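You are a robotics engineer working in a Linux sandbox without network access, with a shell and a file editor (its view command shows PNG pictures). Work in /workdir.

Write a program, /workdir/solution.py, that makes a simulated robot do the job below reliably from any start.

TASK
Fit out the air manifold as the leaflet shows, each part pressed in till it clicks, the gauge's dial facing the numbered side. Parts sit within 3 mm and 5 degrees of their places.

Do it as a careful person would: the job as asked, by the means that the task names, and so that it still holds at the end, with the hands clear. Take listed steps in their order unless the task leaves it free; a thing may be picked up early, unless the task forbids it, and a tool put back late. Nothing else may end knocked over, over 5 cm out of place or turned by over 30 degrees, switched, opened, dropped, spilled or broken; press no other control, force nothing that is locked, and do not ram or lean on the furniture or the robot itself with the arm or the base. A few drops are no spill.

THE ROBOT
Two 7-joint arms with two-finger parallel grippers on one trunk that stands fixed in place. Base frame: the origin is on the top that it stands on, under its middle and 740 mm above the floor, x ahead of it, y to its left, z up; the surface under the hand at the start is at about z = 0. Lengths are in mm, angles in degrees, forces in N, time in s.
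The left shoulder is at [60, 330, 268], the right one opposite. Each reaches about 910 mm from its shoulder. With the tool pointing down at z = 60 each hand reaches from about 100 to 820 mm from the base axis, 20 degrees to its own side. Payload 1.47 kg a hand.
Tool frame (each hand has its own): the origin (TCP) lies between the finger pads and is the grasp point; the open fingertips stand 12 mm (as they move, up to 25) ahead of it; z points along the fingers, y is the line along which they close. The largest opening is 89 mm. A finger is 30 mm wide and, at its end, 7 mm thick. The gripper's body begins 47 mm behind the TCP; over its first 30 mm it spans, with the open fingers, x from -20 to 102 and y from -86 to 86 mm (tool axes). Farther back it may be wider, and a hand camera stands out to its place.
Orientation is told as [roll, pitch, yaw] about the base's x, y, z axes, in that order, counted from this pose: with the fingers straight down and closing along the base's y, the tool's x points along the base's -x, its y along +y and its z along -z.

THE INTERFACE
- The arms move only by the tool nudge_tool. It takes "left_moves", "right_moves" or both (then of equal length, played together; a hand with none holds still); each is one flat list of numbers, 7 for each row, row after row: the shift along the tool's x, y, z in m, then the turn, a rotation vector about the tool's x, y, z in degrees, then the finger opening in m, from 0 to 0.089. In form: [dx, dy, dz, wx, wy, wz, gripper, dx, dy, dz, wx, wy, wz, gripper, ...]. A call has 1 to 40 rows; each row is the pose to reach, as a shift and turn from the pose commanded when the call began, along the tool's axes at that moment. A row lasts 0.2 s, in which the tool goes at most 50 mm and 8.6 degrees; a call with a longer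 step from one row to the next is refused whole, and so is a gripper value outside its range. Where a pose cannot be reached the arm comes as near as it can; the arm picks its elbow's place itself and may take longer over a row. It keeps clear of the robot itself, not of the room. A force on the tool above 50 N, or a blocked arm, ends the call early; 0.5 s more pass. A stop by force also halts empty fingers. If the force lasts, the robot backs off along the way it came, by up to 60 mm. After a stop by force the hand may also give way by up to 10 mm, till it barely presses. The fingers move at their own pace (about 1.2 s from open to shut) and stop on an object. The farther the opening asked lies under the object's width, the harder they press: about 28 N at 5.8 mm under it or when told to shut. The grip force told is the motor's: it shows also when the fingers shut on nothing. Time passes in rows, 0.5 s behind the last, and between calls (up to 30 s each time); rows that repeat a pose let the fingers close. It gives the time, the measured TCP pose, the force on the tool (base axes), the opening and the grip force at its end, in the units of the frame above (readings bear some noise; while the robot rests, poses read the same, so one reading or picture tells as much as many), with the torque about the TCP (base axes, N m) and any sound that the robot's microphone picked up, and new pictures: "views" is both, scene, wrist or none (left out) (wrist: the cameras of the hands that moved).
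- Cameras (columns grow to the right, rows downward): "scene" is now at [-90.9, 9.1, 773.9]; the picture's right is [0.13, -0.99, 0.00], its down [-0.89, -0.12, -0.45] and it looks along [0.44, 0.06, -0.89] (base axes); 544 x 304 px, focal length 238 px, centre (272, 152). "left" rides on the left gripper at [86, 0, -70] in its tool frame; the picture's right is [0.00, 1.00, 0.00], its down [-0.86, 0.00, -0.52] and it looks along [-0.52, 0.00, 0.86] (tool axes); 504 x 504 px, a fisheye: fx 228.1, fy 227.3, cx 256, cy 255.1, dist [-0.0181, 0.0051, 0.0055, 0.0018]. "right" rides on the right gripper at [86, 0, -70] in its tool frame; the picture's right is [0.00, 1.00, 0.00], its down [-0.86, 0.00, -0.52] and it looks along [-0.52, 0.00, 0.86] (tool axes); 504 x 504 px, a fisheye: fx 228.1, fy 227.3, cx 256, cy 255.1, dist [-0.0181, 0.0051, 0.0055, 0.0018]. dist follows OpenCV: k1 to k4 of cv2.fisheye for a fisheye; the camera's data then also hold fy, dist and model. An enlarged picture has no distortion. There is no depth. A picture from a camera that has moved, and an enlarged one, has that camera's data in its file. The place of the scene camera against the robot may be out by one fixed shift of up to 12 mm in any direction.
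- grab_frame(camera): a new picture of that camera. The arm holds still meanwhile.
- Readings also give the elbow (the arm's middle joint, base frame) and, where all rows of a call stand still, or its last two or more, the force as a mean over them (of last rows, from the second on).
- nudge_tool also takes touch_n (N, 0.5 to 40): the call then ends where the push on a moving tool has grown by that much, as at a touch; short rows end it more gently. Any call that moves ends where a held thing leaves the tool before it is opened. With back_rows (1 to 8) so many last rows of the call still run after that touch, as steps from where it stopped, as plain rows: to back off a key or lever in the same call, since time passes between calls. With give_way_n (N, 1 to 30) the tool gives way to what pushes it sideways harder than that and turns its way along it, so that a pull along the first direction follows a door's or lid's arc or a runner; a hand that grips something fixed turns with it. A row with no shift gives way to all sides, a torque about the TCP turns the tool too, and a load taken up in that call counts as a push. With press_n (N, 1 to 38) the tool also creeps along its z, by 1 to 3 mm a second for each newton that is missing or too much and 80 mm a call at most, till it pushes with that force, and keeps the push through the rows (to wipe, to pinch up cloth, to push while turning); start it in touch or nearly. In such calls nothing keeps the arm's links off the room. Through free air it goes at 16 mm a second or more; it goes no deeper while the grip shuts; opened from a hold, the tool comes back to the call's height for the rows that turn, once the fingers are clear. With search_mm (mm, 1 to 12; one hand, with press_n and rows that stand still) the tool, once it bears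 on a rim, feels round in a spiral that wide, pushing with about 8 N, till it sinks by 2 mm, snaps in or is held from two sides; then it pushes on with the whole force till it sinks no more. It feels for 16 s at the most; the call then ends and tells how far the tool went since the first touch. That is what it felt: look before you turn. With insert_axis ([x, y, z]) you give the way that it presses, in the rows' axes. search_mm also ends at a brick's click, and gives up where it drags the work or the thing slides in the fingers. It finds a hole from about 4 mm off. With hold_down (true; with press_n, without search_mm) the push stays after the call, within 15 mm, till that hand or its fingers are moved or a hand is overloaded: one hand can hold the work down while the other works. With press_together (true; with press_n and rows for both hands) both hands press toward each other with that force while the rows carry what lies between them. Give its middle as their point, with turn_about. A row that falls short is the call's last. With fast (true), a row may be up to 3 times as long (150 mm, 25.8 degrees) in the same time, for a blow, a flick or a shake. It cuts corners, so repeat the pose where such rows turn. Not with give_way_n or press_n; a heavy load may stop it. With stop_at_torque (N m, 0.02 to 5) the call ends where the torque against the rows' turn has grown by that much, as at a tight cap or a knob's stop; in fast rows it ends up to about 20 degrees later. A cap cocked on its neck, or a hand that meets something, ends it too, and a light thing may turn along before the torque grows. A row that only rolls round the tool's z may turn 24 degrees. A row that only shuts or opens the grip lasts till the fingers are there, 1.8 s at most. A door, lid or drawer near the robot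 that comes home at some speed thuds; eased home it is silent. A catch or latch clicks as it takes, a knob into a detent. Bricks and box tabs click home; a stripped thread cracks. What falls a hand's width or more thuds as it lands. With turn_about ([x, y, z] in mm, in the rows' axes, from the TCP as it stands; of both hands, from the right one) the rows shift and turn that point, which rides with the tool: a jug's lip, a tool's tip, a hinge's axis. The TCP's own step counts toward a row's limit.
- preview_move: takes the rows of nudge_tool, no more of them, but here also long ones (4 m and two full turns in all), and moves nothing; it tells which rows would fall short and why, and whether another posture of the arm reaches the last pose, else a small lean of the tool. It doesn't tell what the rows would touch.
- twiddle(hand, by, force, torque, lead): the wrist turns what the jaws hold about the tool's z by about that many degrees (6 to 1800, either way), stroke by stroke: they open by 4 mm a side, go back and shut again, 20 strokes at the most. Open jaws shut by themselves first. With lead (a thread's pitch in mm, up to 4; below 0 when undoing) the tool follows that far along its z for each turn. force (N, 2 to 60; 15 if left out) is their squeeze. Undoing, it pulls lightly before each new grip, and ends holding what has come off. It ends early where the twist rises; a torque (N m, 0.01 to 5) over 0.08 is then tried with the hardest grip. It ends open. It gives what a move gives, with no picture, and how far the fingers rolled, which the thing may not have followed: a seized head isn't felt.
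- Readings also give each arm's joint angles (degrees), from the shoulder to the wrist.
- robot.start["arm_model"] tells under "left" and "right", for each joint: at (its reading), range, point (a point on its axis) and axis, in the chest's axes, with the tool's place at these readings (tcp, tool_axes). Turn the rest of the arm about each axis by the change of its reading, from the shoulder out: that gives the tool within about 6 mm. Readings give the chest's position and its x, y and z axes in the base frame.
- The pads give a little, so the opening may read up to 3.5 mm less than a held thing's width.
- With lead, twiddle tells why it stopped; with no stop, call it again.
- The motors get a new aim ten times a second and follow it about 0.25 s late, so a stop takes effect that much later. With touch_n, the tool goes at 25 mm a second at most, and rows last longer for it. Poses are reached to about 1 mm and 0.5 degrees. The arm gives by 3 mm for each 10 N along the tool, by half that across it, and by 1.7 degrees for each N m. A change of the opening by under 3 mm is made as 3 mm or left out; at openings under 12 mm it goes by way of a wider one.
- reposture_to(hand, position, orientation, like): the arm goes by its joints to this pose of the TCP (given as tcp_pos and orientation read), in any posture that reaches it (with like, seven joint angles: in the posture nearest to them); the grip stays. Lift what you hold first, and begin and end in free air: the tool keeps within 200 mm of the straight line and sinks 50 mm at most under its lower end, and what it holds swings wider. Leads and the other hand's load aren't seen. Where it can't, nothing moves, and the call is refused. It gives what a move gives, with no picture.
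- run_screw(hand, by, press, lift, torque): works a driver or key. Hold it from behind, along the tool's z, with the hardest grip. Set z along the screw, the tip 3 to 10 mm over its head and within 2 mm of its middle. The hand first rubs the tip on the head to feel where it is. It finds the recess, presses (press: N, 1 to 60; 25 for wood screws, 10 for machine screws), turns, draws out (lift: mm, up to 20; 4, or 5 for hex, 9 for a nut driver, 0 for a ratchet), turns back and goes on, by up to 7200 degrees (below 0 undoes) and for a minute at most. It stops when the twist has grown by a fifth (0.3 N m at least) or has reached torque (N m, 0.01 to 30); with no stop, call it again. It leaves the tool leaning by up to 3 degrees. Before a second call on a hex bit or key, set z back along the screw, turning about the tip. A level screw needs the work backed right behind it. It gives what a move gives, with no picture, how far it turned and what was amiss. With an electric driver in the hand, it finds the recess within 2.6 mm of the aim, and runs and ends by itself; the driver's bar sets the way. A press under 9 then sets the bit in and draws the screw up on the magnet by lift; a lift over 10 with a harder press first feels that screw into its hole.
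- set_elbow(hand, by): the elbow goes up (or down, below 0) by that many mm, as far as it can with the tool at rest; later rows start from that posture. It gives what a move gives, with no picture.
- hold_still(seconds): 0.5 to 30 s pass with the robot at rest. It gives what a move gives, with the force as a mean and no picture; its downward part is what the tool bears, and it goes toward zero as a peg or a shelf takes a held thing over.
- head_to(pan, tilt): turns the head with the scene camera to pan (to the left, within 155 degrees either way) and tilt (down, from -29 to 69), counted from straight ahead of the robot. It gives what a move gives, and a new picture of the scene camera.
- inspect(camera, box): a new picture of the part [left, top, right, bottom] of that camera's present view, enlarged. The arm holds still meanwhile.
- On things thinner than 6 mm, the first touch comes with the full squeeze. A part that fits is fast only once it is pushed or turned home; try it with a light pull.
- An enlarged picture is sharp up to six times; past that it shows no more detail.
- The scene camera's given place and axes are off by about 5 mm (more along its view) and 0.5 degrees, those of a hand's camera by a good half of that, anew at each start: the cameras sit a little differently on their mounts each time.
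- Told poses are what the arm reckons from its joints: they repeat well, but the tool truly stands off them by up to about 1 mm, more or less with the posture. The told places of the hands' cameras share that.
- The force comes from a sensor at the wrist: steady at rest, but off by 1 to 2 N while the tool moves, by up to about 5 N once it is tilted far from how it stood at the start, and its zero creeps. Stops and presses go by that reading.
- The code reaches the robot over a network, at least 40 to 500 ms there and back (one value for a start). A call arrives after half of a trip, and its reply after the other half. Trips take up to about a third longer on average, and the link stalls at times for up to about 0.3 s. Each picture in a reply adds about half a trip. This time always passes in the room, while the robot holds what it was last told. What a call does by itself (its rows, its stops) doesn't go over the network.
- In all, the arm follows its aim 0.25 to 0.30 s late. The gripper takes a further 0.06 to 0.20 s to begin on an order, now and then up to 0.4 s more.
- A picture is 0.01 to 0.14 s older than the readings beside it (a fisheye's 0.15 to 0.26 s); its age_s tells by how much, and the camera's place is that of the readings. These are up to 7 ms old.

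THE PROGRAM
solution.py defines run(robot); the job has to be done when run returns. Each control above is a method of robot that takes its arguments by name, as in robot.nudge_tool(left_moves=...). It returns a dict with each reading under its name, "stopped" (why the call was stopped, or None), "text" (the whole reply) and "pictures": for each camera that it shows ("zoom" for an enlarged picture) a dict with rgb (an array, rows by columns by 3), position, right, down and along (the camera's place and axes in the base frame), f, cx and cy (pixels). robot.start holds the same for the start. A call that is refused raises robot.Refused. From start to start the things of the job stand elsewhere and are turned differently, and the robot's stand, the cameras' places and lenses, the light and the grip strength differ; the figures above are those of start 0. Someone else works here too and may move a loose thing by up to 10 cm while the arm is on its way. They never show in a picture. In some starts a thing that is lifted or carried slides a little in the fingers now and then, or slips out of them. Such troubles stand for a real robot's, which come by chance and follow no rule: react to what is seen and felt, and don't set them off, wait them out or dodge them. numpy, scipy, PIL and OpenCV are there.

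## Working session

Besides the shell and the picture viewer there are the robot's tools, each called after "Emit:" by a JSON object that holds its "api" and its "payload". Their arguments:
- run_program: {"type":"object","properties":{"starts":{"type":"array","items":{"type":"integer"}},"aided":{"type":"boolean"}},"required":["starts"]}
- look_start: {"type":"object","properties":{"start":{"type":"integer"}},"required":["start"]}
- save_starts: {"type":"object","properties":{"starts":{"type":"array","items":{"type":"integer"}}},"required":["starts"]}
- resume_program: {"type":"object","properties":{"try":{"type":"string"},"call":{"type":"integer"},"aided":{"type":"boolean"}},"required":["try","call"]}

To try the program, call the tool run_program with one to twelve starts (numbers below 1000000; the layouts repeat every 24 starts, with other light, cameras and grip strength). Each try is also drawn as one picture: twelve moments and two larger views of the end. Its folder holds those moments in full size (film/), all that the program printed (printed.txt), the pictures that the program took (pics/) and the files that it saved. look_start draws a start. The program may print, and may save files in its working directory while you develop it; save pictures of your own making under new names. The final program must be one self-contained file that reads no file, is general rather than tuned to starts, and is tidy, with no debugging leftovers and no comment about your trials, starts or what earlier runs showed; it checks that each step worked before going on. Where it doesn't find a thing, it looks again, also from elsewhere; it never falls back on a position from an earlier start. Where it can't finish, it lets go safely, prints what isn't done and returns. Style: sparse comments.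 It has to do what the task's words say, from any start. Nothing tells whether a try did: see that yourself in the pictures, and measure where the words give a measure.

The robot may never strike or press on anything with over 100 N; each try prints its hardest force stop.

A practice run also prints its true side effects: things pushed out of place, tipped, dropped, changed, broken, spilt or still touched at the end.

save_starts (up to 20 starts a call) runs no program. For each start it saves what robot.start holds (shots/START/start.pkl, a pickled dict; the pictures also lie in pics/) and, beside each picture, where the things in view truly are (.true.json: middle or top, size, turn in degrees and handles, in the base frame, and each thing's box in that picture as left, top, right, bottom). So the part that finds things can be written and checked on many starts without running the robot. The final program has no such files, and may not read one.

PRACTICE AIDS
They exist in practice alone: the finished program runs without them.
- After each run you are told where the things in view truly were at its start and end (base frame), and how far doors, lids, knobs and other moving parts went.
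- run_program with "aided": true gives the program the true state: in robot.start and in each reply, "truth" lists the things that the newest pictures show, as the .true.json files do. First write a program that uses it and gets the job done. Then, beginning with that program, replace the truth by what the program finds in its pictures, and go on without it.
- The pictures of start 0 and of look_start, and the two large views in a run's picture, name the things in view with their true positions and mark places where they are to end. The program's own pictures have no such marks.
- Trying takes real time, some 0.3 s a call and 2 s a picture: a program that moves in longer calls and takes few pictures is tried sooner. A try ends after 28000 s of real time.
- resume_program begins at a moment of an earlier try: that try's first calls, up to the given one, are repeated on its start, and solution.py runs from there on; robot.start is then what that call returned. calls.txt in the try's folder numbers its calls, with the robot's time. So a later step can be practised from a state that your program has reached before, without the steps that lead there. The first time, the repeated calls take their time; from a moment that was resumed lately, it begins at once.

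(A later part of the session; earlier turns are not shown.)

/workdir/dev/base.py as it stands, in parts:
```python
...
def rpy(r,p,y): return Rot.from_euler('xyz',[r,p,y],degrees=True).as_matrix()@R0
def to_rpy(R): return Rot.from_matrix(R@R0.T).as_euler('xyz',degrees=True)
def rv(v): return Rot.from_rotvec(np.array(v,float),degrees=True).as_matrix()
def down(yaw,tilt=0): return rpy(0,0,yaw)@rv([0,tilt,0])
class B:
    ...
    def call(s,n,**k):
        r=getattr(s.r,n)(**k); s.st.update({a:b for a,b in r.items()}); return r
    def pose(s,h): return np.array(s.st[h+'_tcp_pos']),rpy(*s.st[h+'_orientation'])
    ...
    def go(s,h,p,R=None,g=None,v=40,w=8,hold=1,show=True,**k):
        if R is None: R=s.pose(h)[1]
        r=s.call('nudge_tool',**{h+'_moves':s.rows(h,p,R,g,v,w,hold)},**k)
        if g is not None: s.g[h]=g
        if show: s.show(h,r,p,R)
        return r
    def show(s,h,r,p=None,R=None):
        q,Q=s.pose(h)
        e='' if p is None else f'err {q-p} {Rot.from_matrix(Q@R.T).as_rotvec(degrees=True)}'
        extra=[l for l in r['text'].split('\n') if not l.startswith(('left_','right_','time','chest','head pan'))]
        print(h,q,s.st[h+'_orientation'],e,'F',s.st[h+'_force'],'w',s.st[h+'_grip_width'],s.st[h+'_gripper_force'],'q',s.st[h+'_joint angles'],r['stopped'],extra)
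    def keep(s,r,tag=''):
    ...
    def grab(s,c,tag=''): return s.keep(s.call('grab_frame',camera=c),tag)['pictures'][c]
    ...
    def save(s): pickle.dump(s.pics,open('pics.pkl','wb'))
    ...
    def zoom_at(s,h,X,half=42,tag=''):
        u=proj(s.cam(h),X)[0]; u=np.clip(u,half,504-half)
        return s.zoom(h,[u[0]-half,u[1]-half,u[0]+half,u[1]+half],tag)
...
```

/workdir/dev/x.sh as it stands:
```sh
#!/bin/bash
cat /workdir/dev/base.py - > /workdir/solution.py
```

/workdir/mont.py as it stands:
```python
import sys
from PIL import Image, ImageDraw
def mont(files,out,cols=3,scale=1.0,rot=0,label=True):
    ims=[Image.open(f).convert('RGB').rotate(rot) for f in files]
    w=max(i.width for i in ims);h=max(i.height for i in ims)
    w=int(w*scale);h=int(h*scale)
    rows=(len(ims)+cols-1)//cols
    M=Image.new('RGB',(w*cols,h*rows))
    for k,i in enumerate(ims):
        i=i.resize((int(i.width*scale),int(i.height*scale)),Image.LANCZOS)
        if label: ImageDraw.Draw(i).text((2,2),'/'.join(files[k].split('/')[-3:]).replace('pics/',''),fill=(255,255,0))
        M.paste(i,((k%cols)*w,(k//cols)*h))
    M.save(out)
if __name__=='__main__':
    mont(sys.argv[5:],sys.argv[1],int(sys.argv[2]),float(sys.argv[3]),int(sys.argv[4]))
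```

```bash
cd /workdir; head -c 3800 runs/003_start0/printed.txt; ls runs/003_start0 runs/003_start0/pics; P=runs/003_start0/pics; python3 mont.py /tmp/a.png 4 0.9 0 $(ls $P/*.png | tail -n +4)
```

```text
right [ 350.1 -149.8  249.3] [0.0, -0.1, 0.0] err [ 0.1  0.2 -0.7] [ 0.  -0.1  0. ] F [0.2, 0.0, -0.3] w 88.8 0.1 q [42.2, -26.3, -9.0, 138.2, -4.3, 67.7, -144.2] None ["right joints allow a turn about the tool's z of: [360.0, -90.0]"]
time: 1.6
left_tcp_pos: [448.3, 272.4, 300.2]
left_orientation: [0.0, 0.0, 0.0]
left_force: [0.0, 0.2, 0.0]
left_moment: [-0.02, 0.01, 0.0]
left_grip_width: 88.8
left_gripper_force: 0.0
left_joint angles: [71.3, -29.6, -50.7, 121.2, -22.8, 79.5, -151.0]
left_elbow: [60.9, 452.0, 539.0]
right_tcp_pos: [350.1, -149.8, 249.3]
right_orientation: [0.0, -0.1, 0.0]
right_force: [0.2, 0.0, -0.3]
right_moment: [0.0, 0.03, 0.0]
right_grip_width: 88.8
right_gripper_force: 0.1
right_joint angles: [42.2, -26.3, -9.0, 138.2, -4.3, 67.7, -144.2]
right_elbow: [4.2, -392.1, 553.9]
right joints allow a turn about the tool's z of: [360.0, -90.0]
chest position: [-0.1, 0.1, 268.0]
chest axes: [[1.0, -0.0001, 0.0], [0.0001, 1.0, 0.0], [0.0, 0.0, 1.0]]
head pan, tilt: [7.5, 63.4]
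['stopped', 'text', 'time', 'left_tcp_pos', 'left_orientation', 'left_force', 'left_moment', 'left_grip_width', 'left_gripper_force', 'left_joint angles', 'left_elbow', 'right_tcp_pos', 'right_orientation', 'right_force', 'right_moment', 'right_grip_width', 'right_gripper_force', 'right_joint angles', 'right_elbow', "right joints allow a turn about the tool's z of", 'chest position', 'chest axes', 'head pan, tilt', 'pictures']
right hand would fall short: row 1 (row 1: joint 2, 4 at its end (1 is at the shoulder); short by 91.0 mm and 0.0 degrees; no clear posture reaches the last pose from here)
['stopped', 'text', 'right hand would fall short', 'pictures']
right hand would fall short: row 7, 8, 9 (row 7: joint 2, 4 at its end (1 is at the shoulder); short by 12.0 mm and 0.0 degrees; no clear posture reaches the last pose from here)
every row is in reach
right [300.  -99.9 200.8] [0.1, 0.1, 89.8] err [0.  0.1 0.8] [-0.1  0.1 -0.2] F [0.0, 0.1, 0.0] w 88.8 0.1 q [128.9, -74.6, -60.5, 139.9, -57.3, 95.9, -175.2] None ["right joints allow a turn about the tool's z of: [360.0, -10.0]"]
right [287.3 -88.7 201.7] [2.5, -4.3, 107.8] err [ 37.3 -38.7   1.7] [-12.77 -10.72 -61.26] F [-0.1, 0.1, -0.3] w 88.8 0.1 q [158.2, -116.0, -45.7, 136.4, -73.3, 134.2, -175.6] None ['right hand out of reach, approached as far as the arm can: row 3 (row 3: joint 2, 7 at its end (1 is at the shoulder); short by 2.0 mm and 4.0 degrees)', "right joints allow a turn about the tool's z of: [360.0, 0.0]"]
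right [286.2 -88.9 201.5] [2.5, -4.1, 107.8] err [36.2 11.1  1.5] [-23.97 -10.46 -21.08] F [0.1, 0.1, -0.5] w 88.8 0.1 q [158.2, -115.8, -45.8, 136.5, -73.2, 134.2, -175.3] None ['right hand out of reach, approached as far as the arm can: row 1 (row 1: joint 2, 7 at its end (1 is at the shoulder); short by 7.0 mm and 6.0 degrees)', "right joints allow a turn about the tool's z of: [360.0, 0.0]"]
right [300.  -99.6 200.6] [0.3, 0.0, 90.1] err [0.  0.4 0.6] [-0.   0.3  0.1] F [-0.4, 0.1, -0.1] w 88.8 0.0 q [148.0, -103.2, -52.9, 137.1, -70.2, 124.4, -163.2] None ["right joints allow a turn about the tool's z of: [360.0, -10.0]"]
right [ 350.1 -149.4  200.3] [0.0, 0.1, -0.3] err [0.1 0.6 0.3] [ 0.   0.1 -0.3] F [0.0, 0.0, -0.3] w 88.8 0.1 q [129.4, -92.3, -57.8, 136.8, -66.9, 113.1, -89.4] None ["right joints allow a turn about the tool's z of: [310.0, -90.0]"]
right [ 418.2 -221.4   75.8] [-0.2, 29.8, 0.0] err [ 0.13 -0.4  -0.54] [-0.17 -0.2   0.1 ] F [-0.2, 0.3, -0.2] w 88.8 0.0 q [126.0, -98.0, -80.0, 113.3, -65.5, 116.3, -112.4] None ["right joints allow a turn about the tool's z of: [330.0, -60.0]"]
right [ 445.2 -146.8   76.8] [0.1, 30.0, 0.1] err [0.13 0.2  0.46] [0.09 0.   0.05] F [0.3, -0.1, -0.3] w 88.8 0.0 q [140.0, -96.4, -80.2, 102.4, -65.6, 113.3, -109.9] None runs/003_start0:
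calls.txt
film
film.png
pics
pics.pkl
printed.txt
solution.py

runs/003_start0/pics:
000_left.json
000_left.png
000_right.json
000_right.png
000_scene.json
000_scene.png
008_right.json
008_right.png
010_right.json
010_right.png
013_right.json
013_right.png
017_zoom.json
017_zoom.png
019_zoom.json
019_zoom.png
022_zoom.json
022_zoom.png
026_right.json
026_right.png
028_right.json
028_right.png
031_right.json
031_right.png
033_right.json
033_right.png
034_scene.json
034_scene.png
```

View /tmp/a.png

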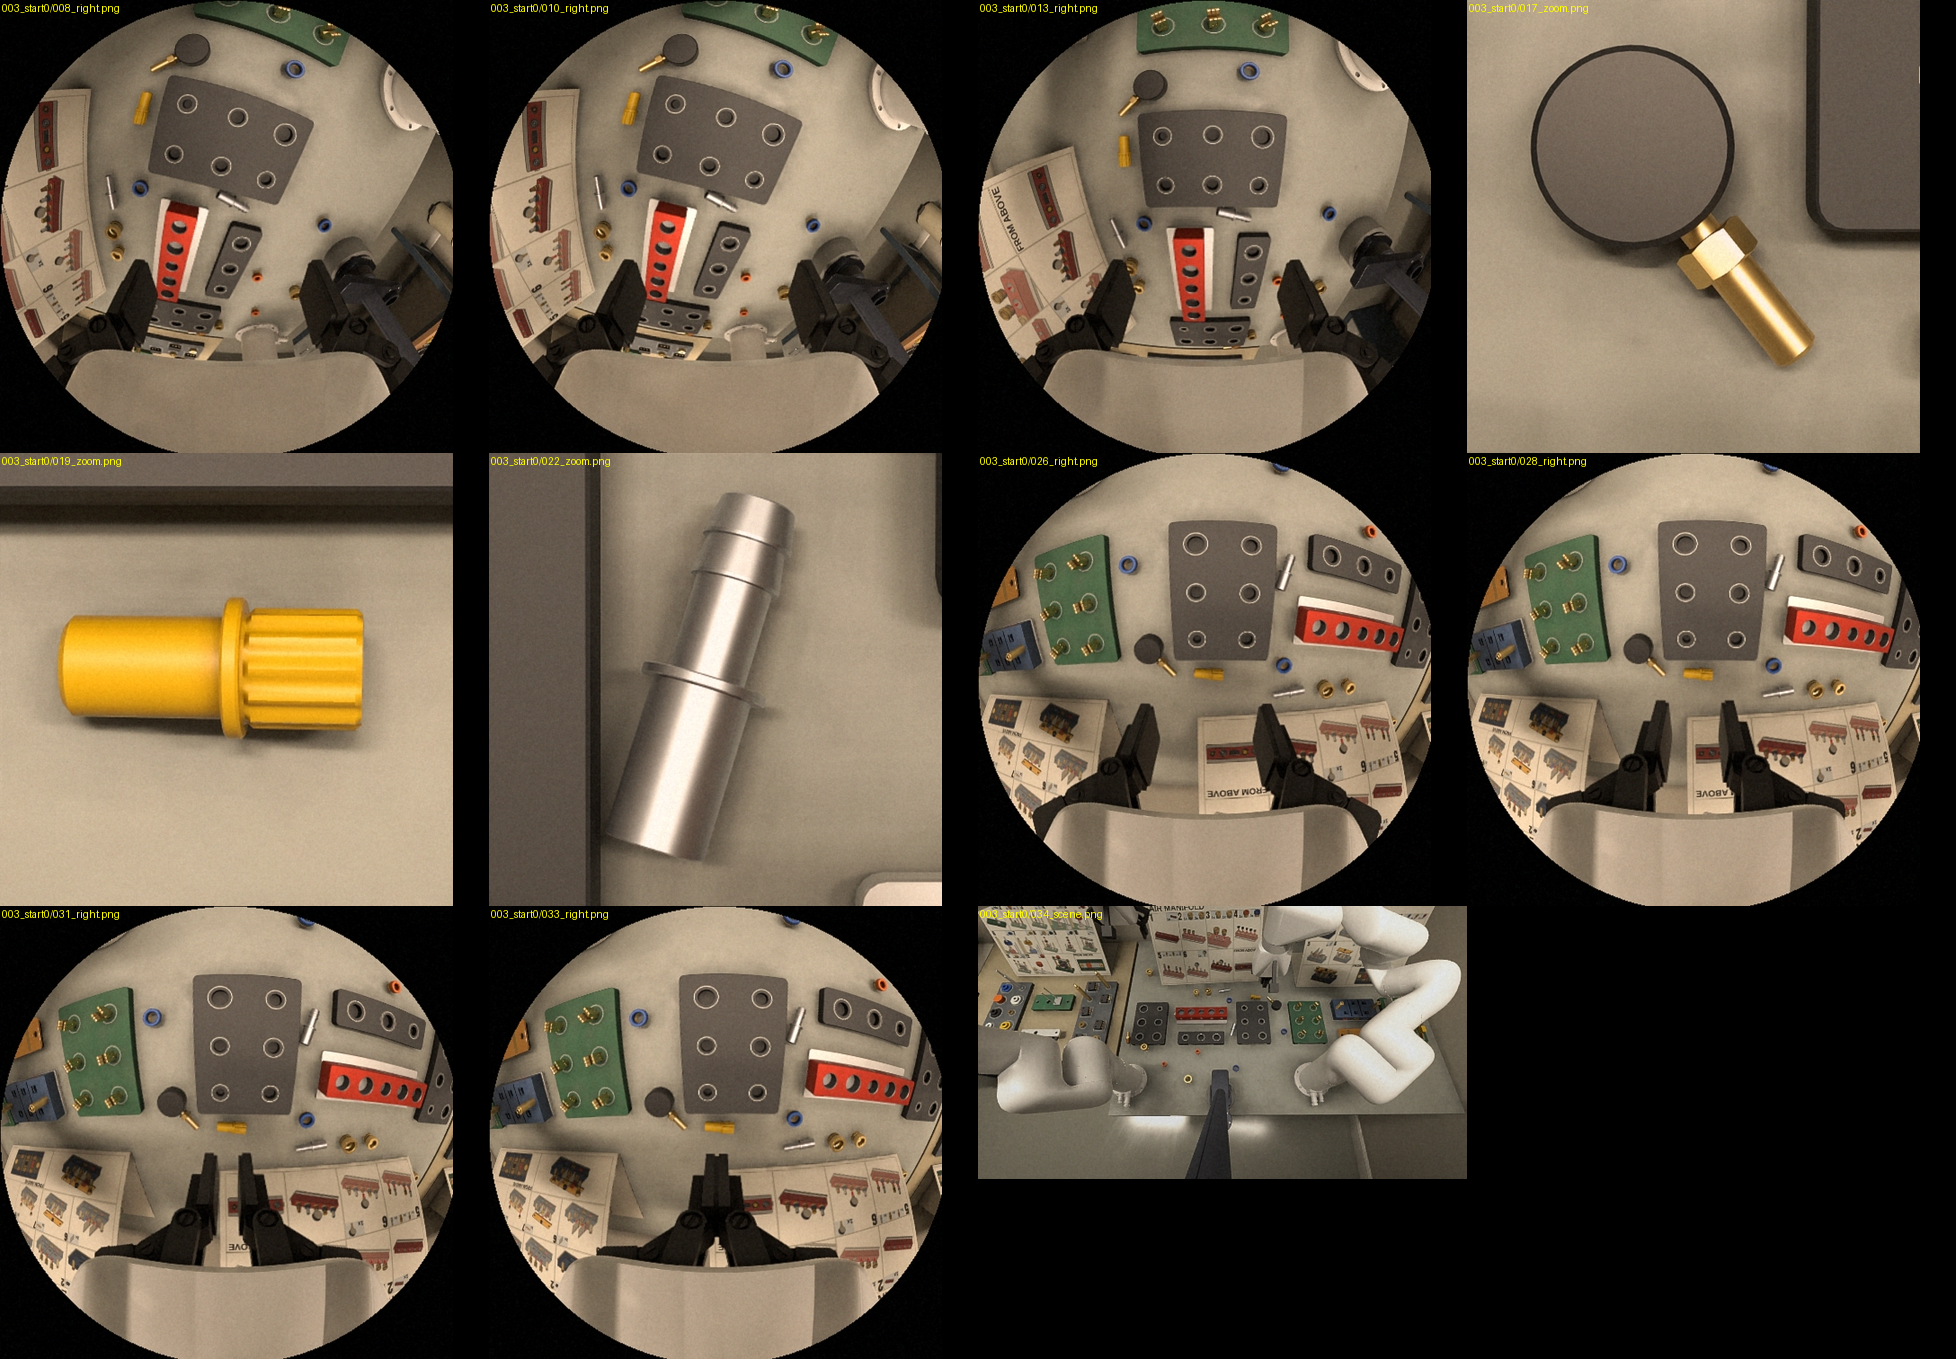

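```bash
cd /workdir; cat >> dev/base.py <<'E'
class Kin:
    def __init__(s,start,h):
        m=start['arm_model'][h]; s.c=np.array([0,0,268.])
        s.at=np.array(m['at']); s.rng=np.array(m['range']); s.pt=np.array(m['point'])+s.c; s.ax=np.array(m['axis']); s.ax/=np.linalg.norm(s.ax,axis=1)[:,None]
        s.tcp=np.array(m['tcp'])+s.c; s.R=np.array(m['tool_axes']).T
    def fk(s,q,full=False):
        R=np.eye(3);t=np.zeros(3);P=[];A=[]
        for i in range(7):
            p=R@s.pt[i]+t;a=R@s.ax[i];P.append(p);A.append(a)
            Q=rv(a*(q[i]-s.at[i]));R=Q@R;t=Q@(t-p)+p
        if full: return R@s.tcp+t,R@s.R,np.array(P),np.array(A)
        return R@s.tcp+t,R@s.R
    def ik(s,p,R,q,it=100):
        q=np.array(q,float)
        for _ in range(it):
            t,Q,P,A=s.fk(q,True)
            e=np.r_[p-t,200*Rot.from_matrix(R@Q.T).as_rotvec()]
            if np.linalg.norm(e)<.01: return q
            J=np.vstack([np.cross(A,t-P).T,200*A.T])
            dq=np.degrees(J.T@np.linalg.solve(J@J.T+25*np.eye(6),e)); dq*=min(1,15/np.abs(dq).max())
            q=np.clip(q+dq,s.rng[:,0]+2,s.rng[:,1]-2)
E
cat > /tmp/t.py <<'E'
exec(open('/workdir/dev/base.py').read())
d=pickle.load(open('/workdir/shots/0/start.pkl','rb'))
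k=Kin(d,'right')
for e in pickle.load(open('/workdir/runs/003_start0/pics.pkl','rb')):
    st=e['st']; p,R=k.fk(st['right_joint angles'])
    print(p-st['right_tcp_pos'],Rot.from_matrix(R@rpy(*st['right_orientation']).T).as_rotvec(degrees=True), R.T@(e['pic']['position']-st['right_tcp_pos']))
for s in (0,1,5):
  d=pickle.load(open(f'/workdir/shots/{s}/start.pkl','rb'))
  for h in('left','right'):
    k=Kin(d,h); t,R,P,A=k.fk(np.zeros(7),True); print(h,t,R.ravel(),'\n',np.c_[P,A] if s==0 else '')
E
python3 /tmp/t.py
dev/x.sh <<'E'
def run(robot):
    b=B(robot); h='right'; k=Kin(robot.start,h)
    def rp(q):
        p,R=k.fk(q)
        t=b.st['time']
        try: r=b.call('reposture_to',hand=h,position=[float(x) for x in p],orientation=[float(x) for x in to_rpy(R)],like=[float(x) for x in q])
        except robot.Refused as e: print('refused',e); return
        print('dq',np.array(b.st[h+'_joint angles'])-q,'dt',b.st['time']-t); b.show(h,r,p,R)
    q=np.array(b.st[h+'_joint angles'])
    rp(q+[10,0,-10,0,0,0,0]); rp(q+[12,1,-10,0,0,0,0]); rp(q+[12,1,-10,0,0,0,170]); rp(q+[-20,0,30,0,0,0,300]); rp(q)
    b.go(h,[400,-50,120],down(0))
    for g in (89,70,50,35,25,15,0):
        b.go(h,[450,-80,40],down(0),g=g,hold=4,show=False)
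        b.go(h,[450,-80,0],down(0),g=g,hold=0,touch_n=3,v=2)
    b.go(h,[450,-80,80],down(0),g=40)
    b.go(h,[435,51,80],down(0)); b.zoom_at(h,[435,51,15],42)
    b.go(h,[435,51,34],down(0),g=36); b.zoom_at(h,[435,51,15],42)
    b.go(h,[435,51,34],down(0),g=15,hold=5); b.zoom_at(h,[435,51,15],42)
    b.go(h,[435,51,120],down(0)); b.zoom_at(h,[435,51,101],42)
    b.go(h,[325,154,120],down(0)); b.grab(h); b.zoom_at(h,[325,154,38],42);b.zoom_at(h,[325,116,38],42)
    b.save()
E
```

```text
[-0.31 -0.03 -0.38] [-0.04  0.06  0.06] [ 86.24  -0.72 -69.33]
[ 0.02 -0.05 -0.27] [-0.05 -0.03 -0.06] [ 86.79  -0.92 -69.1 ]
[-0.26  0.19  0.19] [ 0.06 -0.02  0.04] [ 86.33  -0.65 -69.2 ]
[-0.25  0.1   0.03] [0.05 0.   0.04] [ 85.19   0.08 -69.67]
[0.31 0.23 0.01] [ 0.08 -0.05 -0.12] [ 84.95  -0.35 -69.7 ]
[ 0.22  0.06 -0.36] [-0.02  0.04 -0.08] [ 85.01  -0.2  -69.67]
[-0.37  0.02  0.08] [-0.09  0.04  0.08] [ 85.14   0.1  -69.15]
[ 0.23 -0.16 -0.23] [-0.08 -0.02 -0.09] [ 85.28  -0.14 -69.03]
[-0.09 -0.4  -0.09] [-0.11 -0.1   0.01] [ 85.58  -0.48 -69.25]
[-0.02  0.15 -0.26] [ 0.01 -0.02  0.06] [ 85.2    0.01 -69.18]
left [ -41.23  330.08 1150.36] [-1. -0. -0.  0. -1.  0. -0.  0.  1.] 
 [[  60.    330.    268.      0.      0.     -1.  ]
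 [  60.    330.    268.      0.      1.      0.  ]
 [  59.99  330.    561.02    0.     -0.     -1.  ]
 [ 112.45  329.99  561.02    0.      1.     -0.  ]
 [  34.82  329.96  903.55    0.     -0.     -1.  ]
 [  34.82  329.96  903.55    0.      1.     -0.  ]
 [ -41.17  330.01 1000.56    0.     -0.     -1.  ]]
right [ -40.92 -329.93 1150.38] [-1.  0. -0. -0. -1.  0. -0.  0.  1.] 
 [[  60.   -330.    268.      0.      0.      1.  ]
 [  60.   -330.    268.     -0.      1.      0.  ]
 [  60.01 -329.95  561.06    0.      0.      1.  ]
 [ 112.57 -329.97  561.04   -0.      1.     -0.  ]
 [  35.08 -329.92  903.53   -0.      0.      1.  ]
 [  35.08 -329.92  903.53   -0.      1.     -0.  ]
 [ -40.9  -329.94 1000.58   -0.      0.      1.  ]]
left [ -40.9   329.92 1150.29] [-1.  0. -0. -0. -1. -0. -0. -0.  1.] 
 
right [ -41.   -330.   1150.37] [-1.  0.  0. -0. -1. -0.  0. -0.  1.] 
 
left [ -40.89  330.06 1150.41] [-1. -0.  0.  0. -1.  0.  0.  0.  1.] 
 
right [ -41.12 -329.83 1150.4 ] [-1. -0. -0.  0. -1.  0. -0. -0.  1.] 
 
```

Emit:
{"api": "run_program", "payload": {"starts": [0]}}

```text
start 0: the program ran to its end; ended at 72 s after 33 calls; force stops 0; side effects: manifold cartridge1 is still touched; picture: runs/004_start0/film.png
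truly, at the start (base frame, mm): red manifold block middle [325.0, 78.0, 19.0], turned -90.0 degrees; large brass cartridge middle [62.0, 116.0, 12.0], turned 179.0 degrees; blue release collet middle [103.0, -56.0, 9.0], turned -129.0 degrees; large brass cartridge middle [435.0, 51.0, 12.0], turned 80.0 degrees; blue release collet middle [249.0, -248.0, 9.0], turned 31.0 degrees; small brass cartridge middle [186.0, 288.0, 12.0], turned 177.0 degrees; orange release collet middle [120.0, 207.0, 9.0], turned -18.0 degrees; large brass cartridge middle [538.0, 312.0, 12.0], turned -25.0 degrees; blue release collet middle [393.0, -37.0, 9.0], turned 138.0 degrees; small brass cartridge middle [430.0, 101.0, 12.0], turned -32.0 degrees; orange release collet middle [167.0, 86.0, 9.0], turned 77.0 degrees; push-in hose tail middle [259.0, -49.0, 9.0], turned -134.0 degrees; push-in hose tail middle [443.0, -18.0, 9.0], turned -12.0 degrees; yellow blanking stopper middle [409.0, -147.0, 10.0], turned -91.0 degrees; sintered bronze silencer middle [230.0, 360.0, 8.0], turned -82.0 degrees; black pressure gauge middle [382.0, -221.0, 10.0], turned -51.0 degrees
truly, at the end (base frame, mm): red manifold block middle [325.0, 78.0, 19.0], turned -90.0 degrees; large brass cartridge middle [62.0, 116.0, 12.0], turned 179.0 degrees; blue release collet middle [103.0, -56.0, 9.0], turned -129.0 degrees; large brass cartridge middle [325.0, 154.0, 97.0], turned 80.0 degrees; blue release collet middle [249.0, -248.0, 9.0], turned 31.0 degrees; small brass cartridge middle [186.0, 288.0, 12.0], turned 177.0 degrees; orange release collet middle [120.0, 207.0, 9.0], turned -18.0 degrees; large brass cartridge middle [538.0, 312.0, 12.0], turned -25.0 degrees; blue release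 collet middle [393.0, -37.0, 9.0], turned 138.0 degrees; small brass cartridge middle [430.0, 101.0, 12.0], turned -32.0 degrees; orange release collet middle [167.0, 86.0, 9.0], turned 77.0 degrees; push-in hose tail middle [259.0, -49.0, 9.0], turned -134.0 degrees; push-in hose tail middle [443.0, -18.0, 9.0], turned -11.0 degrees; yellow blanking stopper middle [409.0, -147.0, 10.0], turned -91.0 degrees; sintered bronze silencer middle [230.0, 360.0, 8.0], turned -82.0 degrees; black pressure gauge middle [382.0, -221.0, 10.0], turned -51.0 degrees
 got"]
right [450.1 -80.   25.6] [0.0, 0.1, -0.1] err [ 0.1  0.  25.6] [ 0.   0.1 -0.1] F [-0.6, 0.0, 0.8] w 15.1 0.1 q [39.5, 19.4, -6.7, 130.0, 4.5, 30.9, -150.5] stopped in row 9 (right hand): the force on the tool changed by as much as was asked; the commanded pose now lies on the row's line, as far along as the tool got ["right joints allow a turn about the tool's z of: [360.0, -70.0]", "stopped in row 9 (right hand): the force on the tool changed by as much as was asked; the commanded pose now lies on the row's line, as far along as the tool got"]
right [450.  -80.1  24.9] [-0.2, 0.2, -0.1] err [ 0.  -0.1 24.9] [-0.2  0.2 -0.1] F [-0.3, -0.3, 0.4] w 0.0 21.7 q [39.2, 19.6, -6.3, 129.8, 3.9, 31.0, -150.1] stopped in row 10 (right hand): the force on the tool changed by as much as was asked; the commanded pose now lies on the row's line, as far along as the tool got ["right joints allow a turn about the tool's z of: [360.0, -70.0]", "stopped in row 10 (right hand): the force on the tool changed by as much as was asked; the commanded pose now lies on the row's line, as far along as the tool got"]
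right [449.5 -80.7  80.3] [-0.1, -0.4, 0.0] err [-0.5 -0.7  0.3] [-0.1 -0.4 -0. ] F [0.0, 0.2, -0.6] w 40.1 0.0 q [39.3, 11.6, -6.6, 129.6, 1.6, 38.6, -148.4] None ["right joints allow a turn about the tool's z of: [360.0, -30.0]"]
right [434.1  51.7  79.5] [0.1, 0.2, 0.3] err [-0.9  0.7 -0.5] [0.1 0.2 0.3] F [-0.7, -0.2, -0.4] w 40.1 0.1 q [46.0, 23.2, -0.6, 112.3, 0.7, 44.6, -135.4] None ["right joints allow a turn about the tool's z of: [350.0, -80.0]"]
right [435.7  51.1  34.2] [0.1, -0.1, -0.2] err [0.7 0.1 0.2] [ 0.1 -0.1 -0.2] F [0.1, 0.1, -0.1] w 36.0 0.0 q [47.7, 28.3, -2.4, 113.3, 1.7, 38.3, -135.6] None ["right joints allow a turn about the tool's z of: [350.0, -80.0]"]
right [435.6  51.1  34.3] [0.1, -0.1, -0.2] err [0.6 0.1 0.3] [ 0.1 -0.1 -0.2] F [0.1, 0.1, 0.0] w 28.1 28.1 q [47.7, 28.3, -2.4, 113.3, 1.7, 38.3, -135.5] None ["right joints allow a turn about the tool's z of: [350.0, -80.0]"]
right [434.5  50.5 120.1] [0.0, 0.0, 0.3] err [-0.5 -0.5  0.1] [0.  0.  0.3] F [-0.1, 0.3, -0.8] w 28.1 27.8 q [46.8, 19.2, -1.4, 110.8, 0.6, 50.0, -135.2] None ["right joints allow a turn about the tool's z of: [350.0, -40.0]"]
right [325.2 154.8 119.5] [-0.2, 0.2, -0.2] err [ 0.2  0.8 -0.5] [-0.2  0.2 -0.2] F [-0.1, -0.1, -1.0] w 28.1 27.7 q [59.7, 22.6, 1.7, 105.8, -0.7, 51.9, -118.1] None ["right joints allow a turn about the tool's z of: [330.0, -60.0]"]
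```

```bash
cd /workdir; sed -i "s/'chest','head pan'))\]/'chest','head pan','right joints','left joints','stopped in'))]/; s/,r\['stopped'\],extra)/,(r['stopped'] or '')[:70],extra)/" dev/base.py; cut -c1-210 runs/004_start0/printed.txt | head -18;  P=runs/004_start0/pics; python3 mont.py /tmp/a.png 4 0.8 0 $(ls $P/*.png | tail -n +4)
```

```text
dq [-2.3  0.1  2.1  0.   0.4  0.1 -0.2] dt 1.1
right [ 445.7 -122.3  262. ] [0.9, 1.0, -0.1] err [-0.41 -0.1   0.14] [ 0.02  0.08 -0.16] F [-0.1, 0.2, 0.0] w 88.8 0.1 q [49.7, -7.3, -21.0, 118.7, -1.4, 68.6, -150.5] None []
dq [-3.5 -0.1  3.2  0.3  0.5 -0.4 -0.5] dt 1.2999999999999998
right [ 438.6 -109.   255.3] [0.4, 1.3, 2.1] err [ 0.07 -0.01  0.45] [ 0.31 -0.22  0.05] F [-0.5, 0.0, -0.3] w 88.8 0.1 q [50.5, -6.5, -19.9, 119.0, -1.3, 68.1, -150.8] None []
dq [-8.   0.5  7.6 -0.1  1.   0.1 -0.9] dt 4.5
right [ 438.7 -109.   254.4] [-0.4, -1.6, -167.9] err [ 0.13 -0.02 -0.45] [0.02 0.11 0.06] F [-0.2, 0.1, -0.1] w 88.8 0.1 q [46.0, -5.9, -15.5, 118.6, -0.8, 68.6, 18.8] None []
dq [ 3.   0.3 -2.9 -0.2 -0.3  0.2  0.1] dt 3.799999999999999
right [406.2 -60.3 264.5] [-3.0, 2.0, 69.8] err [0.28 0.16 0.02] [0.13 0.19 0.12] F [0.3, 0.0, 0.2] w 88.8 0.0 q [25.0, -7.1, 14.0, 118.5, -2.1, 68.7, 149.8] None []
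dq [-1.1 -0.1  1.1  0.2  0.  -0.2  0.1] dt 7.100000000000001
right [ 446.1 -122.6  265.2] [0.0, -0.2, -0.1] err [-0.39  0.22  0.18] [-0.   -0.18 -0.07] F [0.2, 0.1, -0.1] w 88.8 0.1 q [40.9, -7.5, -12.0, 118.9, -1.8, 68.3, -150.2] None []
right [399.8 -49.9 120.1] [-0.1, 0.1, 0.0] err [-0.2  0.1  0.1] [-0.1  0.1  0. ] F [-0.1, -0.1, -0.1] w 88.8 0.0 q [45.0, 3.4, -5.6, 132.1, 0.5, 44.6, -140.8] None ["right joints allow a turn about the tool's z
right [450.8 -80.   26.1] [0.0, 0.1, 0.0] err [ 0.8  0.  26.1] [0.  0.1 0. ] F [0.2, -0.2, 0.8] w 88.8 0.3 q [41.6, 19.5, -8.7, 129.9, 5.7, 31.1, -151.5] stopped in row 10 (right hand): the force on the tool ch
right [450.4 -80.1  31.8] [0.1, 0.1, -0.1] err [ 0.4 -0.1 31.8] [ 0.1  0.1 -0.1] F [-0.3, -0.2, 0.7] w 70.1 0.0 q [41.2, 18.6, -8.4, 130.0, 5.3, 31.7, -151.2] stopped in row 7 (right hand): the force on the too
right [449.2 -80.   27.8] [0.1, 0.1, 0.0] err [-0.8  0.  27.8] [ 0.1  0.1 -0. ] F [0.0, 0.0, 0.2] w 49.9 0.1 q [40.9, 19.0, -8.0, 130.2, 5.3, 31.1, -151.1] stopped in row 8 (right hand): the force on the tool c
right [450.3 -79.6  25.1] [0.1, -0.3, 0.0] err [ 0.3  0.4 25.1] [ 0.1 -0.3  0. ] F [0.1, -0.1, 0.5] w 35.3 0.5 q [40.7, 19.4, -7.7, 130.3, 4.8, 30.2, -150.7] stopped in row 9 (right hand): the force on the tool
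right [450.2 -80.3  25.4] [0.0, 0.1, 0.0] err [ 0.2 -0.3 25.4] [0.  0.1 0. ] F [0.2, -0.1, 0.5] w 25.2 0.2 q [40.0, 19.4, -7.1, 130.0, 4.8, 30.9, -150.8] stopped in row 10 (right hand): the force on the tool ch
right [450.1 -80.   25.6] [0.0, 0.1, -0.1] err [ 0.1  0.  25.6] [ 0.   0.1 -0.1] F [-0.6, 0.0, 0.8] w 15.1 0.1 q [39.5, 19.4, -6.7, 130.0, 4.5, 30.9, -150.5] stopped in row 9 (right hand): the force on the tool
right [450.  -80.1  24.9] [-0.2, 0.2, -0.1] err [ 0.  -0.1 24.9] [-0.2  0.2 -0.1] F [-0.3, -0.3, 0.4] w 0.0 21.7 q [39.2, 19.6, -6.3, 129.8, 3.9, 31.0, -150.1] stopped in row 10 (right hand): the force on the t
```

View /tmp/a.png

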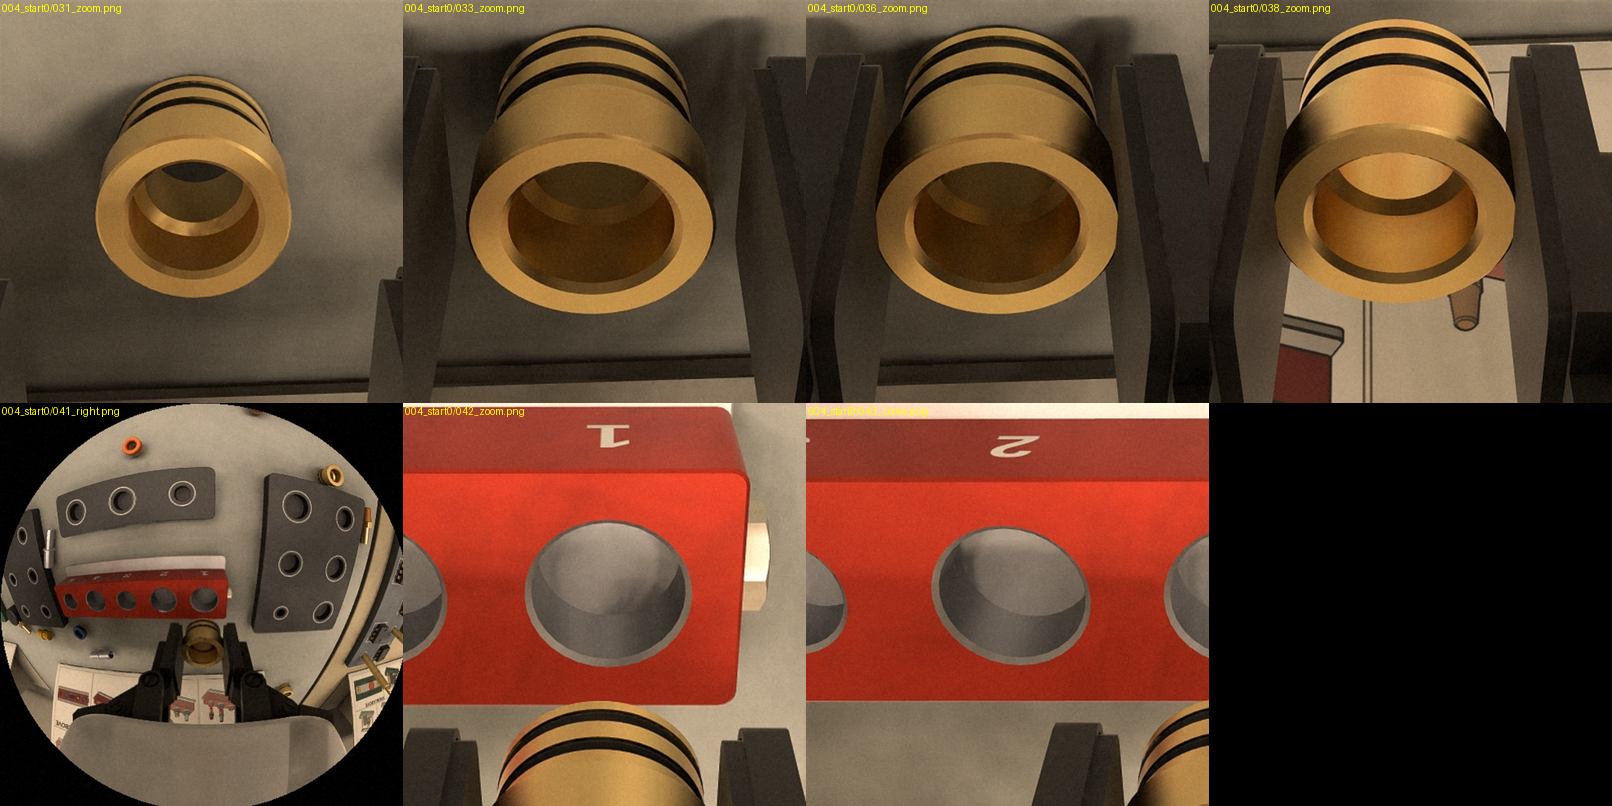

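```bash
cd /workdir; cat >> dev/base.py <<'E'
def rays(c,uv):
    uv=np.atleast_2d(np.array(uv,float))
    x=(uv[:,0]-c['cx'])/c['f']; y=(uv[:,1]-c['cy'])/c.get('fy',c['f'])
    if c.get('model')=='fisheye':
        d=np.hypot(x,y)+1e-9;t=d.copy();k=c['dist']
        for _ in range(8): t=d/(1+k[0]*t**2+k[1]*t**4+k[2]*t**6+k[3]*t**8)
        v=np.c_[x/d*np.sin(t),y/d*np.sin(t),np.cos(t)]
    else: v=np.c_[x,y,np.ones(len(x))]
    return v@np.array([c['right'],c['down'],c['along']])
def onz(c,uv,z):
    d=rays(c,uv); return c['position']+d*((z-c['position'][2])/d[:,2])[:,None]
def circ(P):
    A=np.c_[2*P[:,:2],np.ones(len(P))]; s=np.linalg.lstsq(A,(P[:,:2]**2).sum(1),rcond=None)[0]
    r=np.sqrt(s[2]+s[0]**2+s[1]**2); return s[:2],r,np.std(np.linalg.norm(P[:,:2]-s[:2],axis=1))
E
cat > /tmp/t.py <<'E'
exec(open('/workdir/dev/base.py').read())
L=pickle.load(open('/workdir/runs/004_start0/pics.pkl','rb'))
for e in L[-3:]:
    c=e['pic']; im=c['rgb'].astype(float)
    m=((im[...,0]>1.9*im[...,1])&(im[...,0]>60)).astype(np.uint8)
    cs,hi=cv2.findContours(m,cv2.RETR_CCOMP,cv2.CHAIN_APPROX_NONE)
    for k,h in zip(cs,hi[0]):
        if h[3]>=0 and len(k)>30: print(circ(onz(c,k[:,0],38)))
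    print()
E
python3 /tmp/t.py
dev/x.sh <<'E'
def run(robot):
    b=B(robot); h='right'
    def press(n,rows=10,**k):
        t=b.st['time']
        r=b.call('nudge_tool',**{h+'_moves':[0,0,0,0,0,0,b.g[h]/1000]*rows},press_n=n,**k); print('press',n,k,round(b.st['time']-t,1),[x for x in r if not x.startswith(('left','right'))]); b.show(h,r)
    def put(X,zg,g,P,z0,yaw,mode):
        b.go(h,[X[0],X[1],100],down(0),g=g,show=False); b.go(h,[X[0],X[1],zg],show=False); b.go(h,[X[0],X[1],zg],g=g-20,hold=4)
        b.go(h,[X[0],X[1],130],show=False); b.go(h,[P[0],P[1],130],down(yaw),show=False); b.go(h,[P[0],P[1],z0],down(yaw))
        if mode==0:
            b.go(h,[P[0],P[1],z0-25],v=1,touch_n=6)
            for n in (10,20,30): press(n)
        else: press(30,rows=3,search_mm=4)
        b.zoom_at(h,[P[0],P[1],45],50)
        p,R=b.pose(h); b.go(h,p,g=g,hold=3); b.go(h,p+[0,0,70],show=False); b.zoom_at(h,[P[0],P[1],45],42)
    b.go(h,[400,-50,120],down(0),show=False)
    put([435,51],39,36,[325,152],83,0,0)
    put([430,101],39,32,[327.5,76],83,0,1)
    put([393,-37],36,32,[325,152],95,0,0)
    b.save()
E
```

```text
(array([323.42,  -5.28]), np.float64(11.475322061827598), np.float64(0.47756138515058816))
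(array([323.41,  73.95]), np.float64(11.347704067832519), np.float64(0.30740260010258896))
(array([323.35,  34.28]), np.float64(13.815228378694163), np.float64(0.36871837826065507))
(array([323.54, 113.93]), np.float64(13.685763651925633), np.float64(0.2704315703554975))
(array([323.52, 153.57]), np.float64(13.82180301892106), np.float64(0.2641478125113689))

(array([323.74, 153.95]), np.float64(13.63011437841591), np.float64(0.04295775379783854))
(array([296.07, 154.23]), np.float64(2.3668384721785882), np.float64(0.7207016200674641))

(array([323.73, 114.17]), np.float64(13.606666406551899), np.float64(0.045625228691615206))
(array([296.36, 118.01]), np.float64(2.3891554243260744), np.float64(1.0153711731046409))
```

```bash
cd /workdir; sed -i 's/\[325,152\]/[325,153.7]/g; s/\[327.5,76\]/[327.5,74.5]/' solution.py
```

```text
(no output)
```

Emit:
{"api": "run_program", "payload": {"starts": [0]}}

```text
start 0: the program ran to its end; ended at 92 s after 40 calls; force stops 0; side effects: none; picture: runs/005_start0/film.png
truly, at the start (base frame, mm): red manifold block middle [325.0, 78.0, 19.0], turned -90.0 degrees; large brass cartridge middle [62.0, 116.0, 12.0], turned 179.0 degrees; blue release collet middle [103.0, -56.0, 9.0], turned -129.0 degrees; large brass cartridge middle [435.0, 51.0, 12.0], turned 80.0 degrees; blue release collet middle [249.0, -248.0, 9.0], turned 31.0 degrees; small brass cartridge middle [186.0, 288.0, 12.0], turned 177.0 degrees; orange release collet middle [120.0, 207.0, 9.0], turned -18.0 degrees; large brass cartridge middle [538.0, 312.0, 12.0], turned -25.0 degrees; blue release collet middle [393.0, -37.0, 9.0], turned 138.0 degrees; small brass cartridge middle [430.0, 101.0, 12.0], turned -32.0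 degrees; orange release collet middle [167.0, 86.0, 9.0], turned 77.0 degrees; push-in hose tail middle [259.0, -49.0, 9.0], turned -134.0 degrees; push-in hose tail middle [443.0, -18.0, 9.0], turned -12.0 degrees; yellow blanking stopper middle [409.0, -147.0, 10.0], turned -91.0 degrees; sintered bronze silencer middle [230.0, 360.0, 8.0], turned -82.0 degrees; black pressure gauge middle [382.0, -221.0, 10.0], turned -51.0 degrees
truly, at the end (base frame, mm): red manifold block middle [325.0, 78.0, 19.0], turned -90.0 degrees; large brass cartridge middle [62.0, 116.0, 12.0], turned 179.0 degrees; blue release collet middle [103.0, -56.0, 9.0], turned -129.0 degrees; large brass cartridge middle [325.0, 155.0, 37.0], turned 81.0 degrees; blue release collet middle [249.0, -248.0, 9.0], turned 31.0 degrees; small brass cartridge middle [186.0, 288.0, 12.0], turned 177.0 degrees; orange release collet middle [120.0, 207.0, 9.0], turned -18.0 degrees; large brass cartridge middle [538.0, 312.0, 12.0], turned -25.0 degrees; blue release collet middle [326.0, 155.0, 48.0], turned 139.0 degrees; small brass cartridge middle [322.0, 74.0, 44.0], turned -35.0 degrees; orange release collet middle [167.0, 86.0, 9.0], turned 77.0 degrees; push-in hose tail middle [259.0, -49.0, 9.0], turned -134.0 degrees; push-in hose tail middle [443.0, -18.0, 9.0], turned -12.0 degrees; yellow blanking stopper middle [409.0, -147.0, 10.0], turned -91.0 degrees; sintered bronze silencer middle [230.0, 360.0, 8.0], turned -82.0 degrees; black pressure gauge middle [382.0, -221.0, 10.0], turned -51.0 degrees
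5.5 154.9  63.5] [0.1, -0.1, 0.0] err [ 0.1 -0.3  0.3] [0. 0. 0.] F [0.1, -0.1, -0.3] w 36.0 0.0 q [60.4, 27.7, 1.0, 108.3, -0.8, 43.8, -118.2]  []
right [430.  101.3  39.6] [0.1, -0.1, 0.0] err [0.  0.3 0.6] [0. 0. 0.] F [-0.2, -0.1, -0.4] w 23.5 27.8 q [50.5, 32.8, -1.3, 104.6, 1.0, 42.5, -131.3]  []
right [327.8  75.   82.6] [-0.3, -0.1, 0.1] err [ 0.3  0.5 -0.4] [-0.3 -0.1  0.1] F [0.0, -0.1, -0.7] w 23.5 28.7 q [56.6, 15.1, 0.0, 123.9, -0.3, 41.2, -123.3]  []
press 30 {'search_mm': 4} 9.5 ['stopped', 'text', 'time', 'the right tool went since the first touch', 'chest position', 'chest axes', 'head pan, tilt', 'stopped in row 3 (right hand)', 'pictures']
right [328.2  70.9  63.8] [-0.1, 0.0, 0.5]  F [-0.3, -0.7, 2.5] w 23.3 27.7 q [55.0, 16.9, 1.3, 125.3, -0.8, 38.0, -123.7] stopped in row 3 (right hand): it sank and bears again, or is held fro ['the right tool went since the first touch: [-0.1, -5.2, -14.0]']
right [328.6  71.8  63.5] [0.0, -0.1, 0.6] err [ 0.4  0.9 -0.3] [ 0.1 -0.1  0.1] F [-0.1, 0.3, -0.3] w 31.9 0.8 q [55.0, 16.9, 1.3, 125.2, -0.7, 37.8, -123.8]  []
right [393.  -36.7  36.4] [0.0, -0.1, -0.1] err [0.  0.3 0.4] [0. 0. 0.] F [-0.2, 0.0, 0.0] w 23.5 28.2 q [43.6, 14.8, -2.1, 134.5, 0.9, 30.6, -139.1]  []
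right [324.9 153.5  94.4] [0.0, 0.2, 0.4] err [-0.1 -0.2 -0.6] [-0.   0.2  0.4] F [-0.1, -0.1, -0.8] w 23.5 28.0 q [57.8, 24.6, 3.8, 107.5, -1.8, 48.2, -117.9]  []
right [325.3 154.4  75.6] [0.1, 0.2, 0.4] err [0.3 0.7 5.6] [ 0.1  0.  -0. ] F [-0.1, 1.3, 0.7] w 23.5 27.4 q [57.5, 26.6, 4.0, 107.9, -2.2, 45.7, -117.7] stopped in row 25 (right hand): the force on the tool changed by as mu []
press 10 {} 3.0 ['stopped', 'text', 'time', 'chest position', 'chest axes', 'head pan, tilt', 'pictures']
right [325.8 155.2  75.4] [0.2, 0.1, 0.3]  F [-1.4, -1.8, 9.7] w 23.5 28.1 q [57.5, 26.6, 4.1, 107.9, -2.3, 45.4, -117.5]  []
press 20 {} 3.2 ['stopped', 'text', 'time', 'chest position', 'chest axes', 'head pan, tilt', 'pictures']
right [325.9 155.5  75.2] [0.1, 0.1, 0.3]  F [-4.3, -7.8, 21.2] w 23.5 27.5 q [57.4, 26.7, 4.2, 107.8, -2.4, 45.6, -117.5]  []
press 30 {} 3.0 ['stopped', 'text', 'time', 'chest position', 'chest axes', 'head pan, tilt', 'pictures']
right [326.2 155.7  73.4] [0.0, 0.1, 0.3]  F [-7.3, -12.5, 30.7] w 23.5 27.9 q [57.3, 27.0, 4.3, 107.6, -2.5, 45.5, -117.4]  []
right [326.1 155.6  73.4] [0.0, 0.3, 0.3] err [-0.1 -0.1  0. ] [-0.   0.2 -0. ] F [-0.2, 0.0, -0.1] w 32.4 0.0 q [57.1, 27.1, 4.5, 107.5, -2.6, 45.7, -117.4]  []
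```

```bash
cd /workdir; R=$(ls -d runs/*|tail -1); sed 's/ q \[[^]]*\]//; s/err \[[^]]*\] \[[^]]*\]//' $R/printed.txt | cut -c1-330;  python3 mont.py /tmp/a.png 3 0.7 0 $(ls $R/pics/*.png | tail -n +4)
```

```text
right [435.2  51.   39.4] [0.0, 0.0, 0.0]  F [0.3, -0.1, 0.0] w 28.1 28.7  []
right [326.7 153.2  83. ] [0.0, 0.0, -0.1]  F [-0.2, -0.2, -0.8] w 28.1 27.7  []
right [325.1 154.4  74.6] [0.2, 0.2, 0.0]  F [-1.2, 2.9, -2.0] w 28.1 28.2 stopped in row 12 (right hand): the force on the tool changed by as mu []
press 10 {} 3.0 ['stopped', 'text', 'time', 'chest position', 'chest axes', 'head pan, tilt', 'pictures']
right [325.  154.8  64.4] [0.1, -0.2, 0.0]  F [-4.5, -2.3, 8.0] w 28.1 28.2  []
press 20 {} 3.0 ['stopped', 'text', 'time', 'chest position', 'chest axes', 'head pan, tilt', 'pictures']
right [325.4 155.1  63.3] [0.2, -0.2, 0.0]  F [-7.0, -5.6, 18.4] w 28.1 27.5  []
press 30 {} 3.2 ['stopped', 'text', 'time', 'chest position', 'chest axes', 'head pan, tilt', 'pictures']
right [325.4 155.2  63.2] [0.1, -0.1, 0.0]  F [-9.8, -11.2, 29.5] w 28.1 27.6  []
right [325.5 154.9  63.5] [0.1, -0.1, 0.0]  F [0.1, -0.1, -0.3] w 36.0 0.0  []
right [430.  101.3  39.6] [0.1, -0.1, 0.0]  F [-0.2, -0.1, -0.4] w 23.5 27.8  []
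right [327.8  75.   82.6] [-0.3, -0.1, 0.1]  F [0.0, -0.1, -0.7] w 23.5 28.7  []
press 30 {'search_mm': 4} 9.5 ['stopped', 'text', 'time', 'the right tool went since the first touch', 'chest position', 'chest axes', 'head pan, tilt', 'stopped in row 3 (right hand)', 'pictures']
right [328.2  70.9  63.8] [-0.1, 0.0, 0.5]  F [-0.3, -0.7, 2.5] w 23.3 27.7 stopped in row 3 (right hand): it sank and bears again, or is held fro ['the right tool went since the first touch: [-0.1, -5.2, -14.0]']
right [328.6  71.8  63.5] [0.0, -0.1, 0.6]  F [-0.1, 0.3, -0.3] w 31.9 0.8  []
right [393.  -36.7  36.4] [0.0, -0.1, -0.1]  F [-0.2, 0.0, 0.0] w 23.5 28.2  []
right [324.9 153.5  94.4] [0.0, 0.2, 0.4]  F [-0.1, -0.1, -0.8] w 23.5 28.0  []
right [325.3 154.4  75.6] [0.1, 0.2, 0.4]  F [-0.1, 1.3, 0.7] w 23.5 27.4 stopped in row 25 (right hand): the force on the tool changed by as mu []
press 10 {} 3.0 ['stopped', 'text', 'time', 'chest position', 'chest axes', 'head pan, tilt', 'pictures']
right [325.8 155.2  75.4] [0.2, 0.1, 0.3]  F [-1.4, -1.8, 9.7] w 23.5 28.1  []
press 20 {} 3.2 ['stopped', 'text', 'time', 'chest position', 'chest axes', 'head pan, tilt', 'pictures']
right [325.9 155.5  75.2] [0.1, 0.1, 0.3]  F [-4.3, -7.8, 21.2] w 23.5 27.5  []
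press 30 {} 3.0 ['stopped', 'text', 'time', 'chest position', 'chest axes', 'head pan, tilt', 'pictures']
right [326.2 155.7  73.4] [0.0, 0.1, 0.3]  F [-7.3, -12.5, 30.7] w 23.5 27.9  []
right [326.1 155.6  73.4] [0.0, 0.3, 0.3]  F [-0.2, 0.0, -0.1] w 32.4 0.0  []
```

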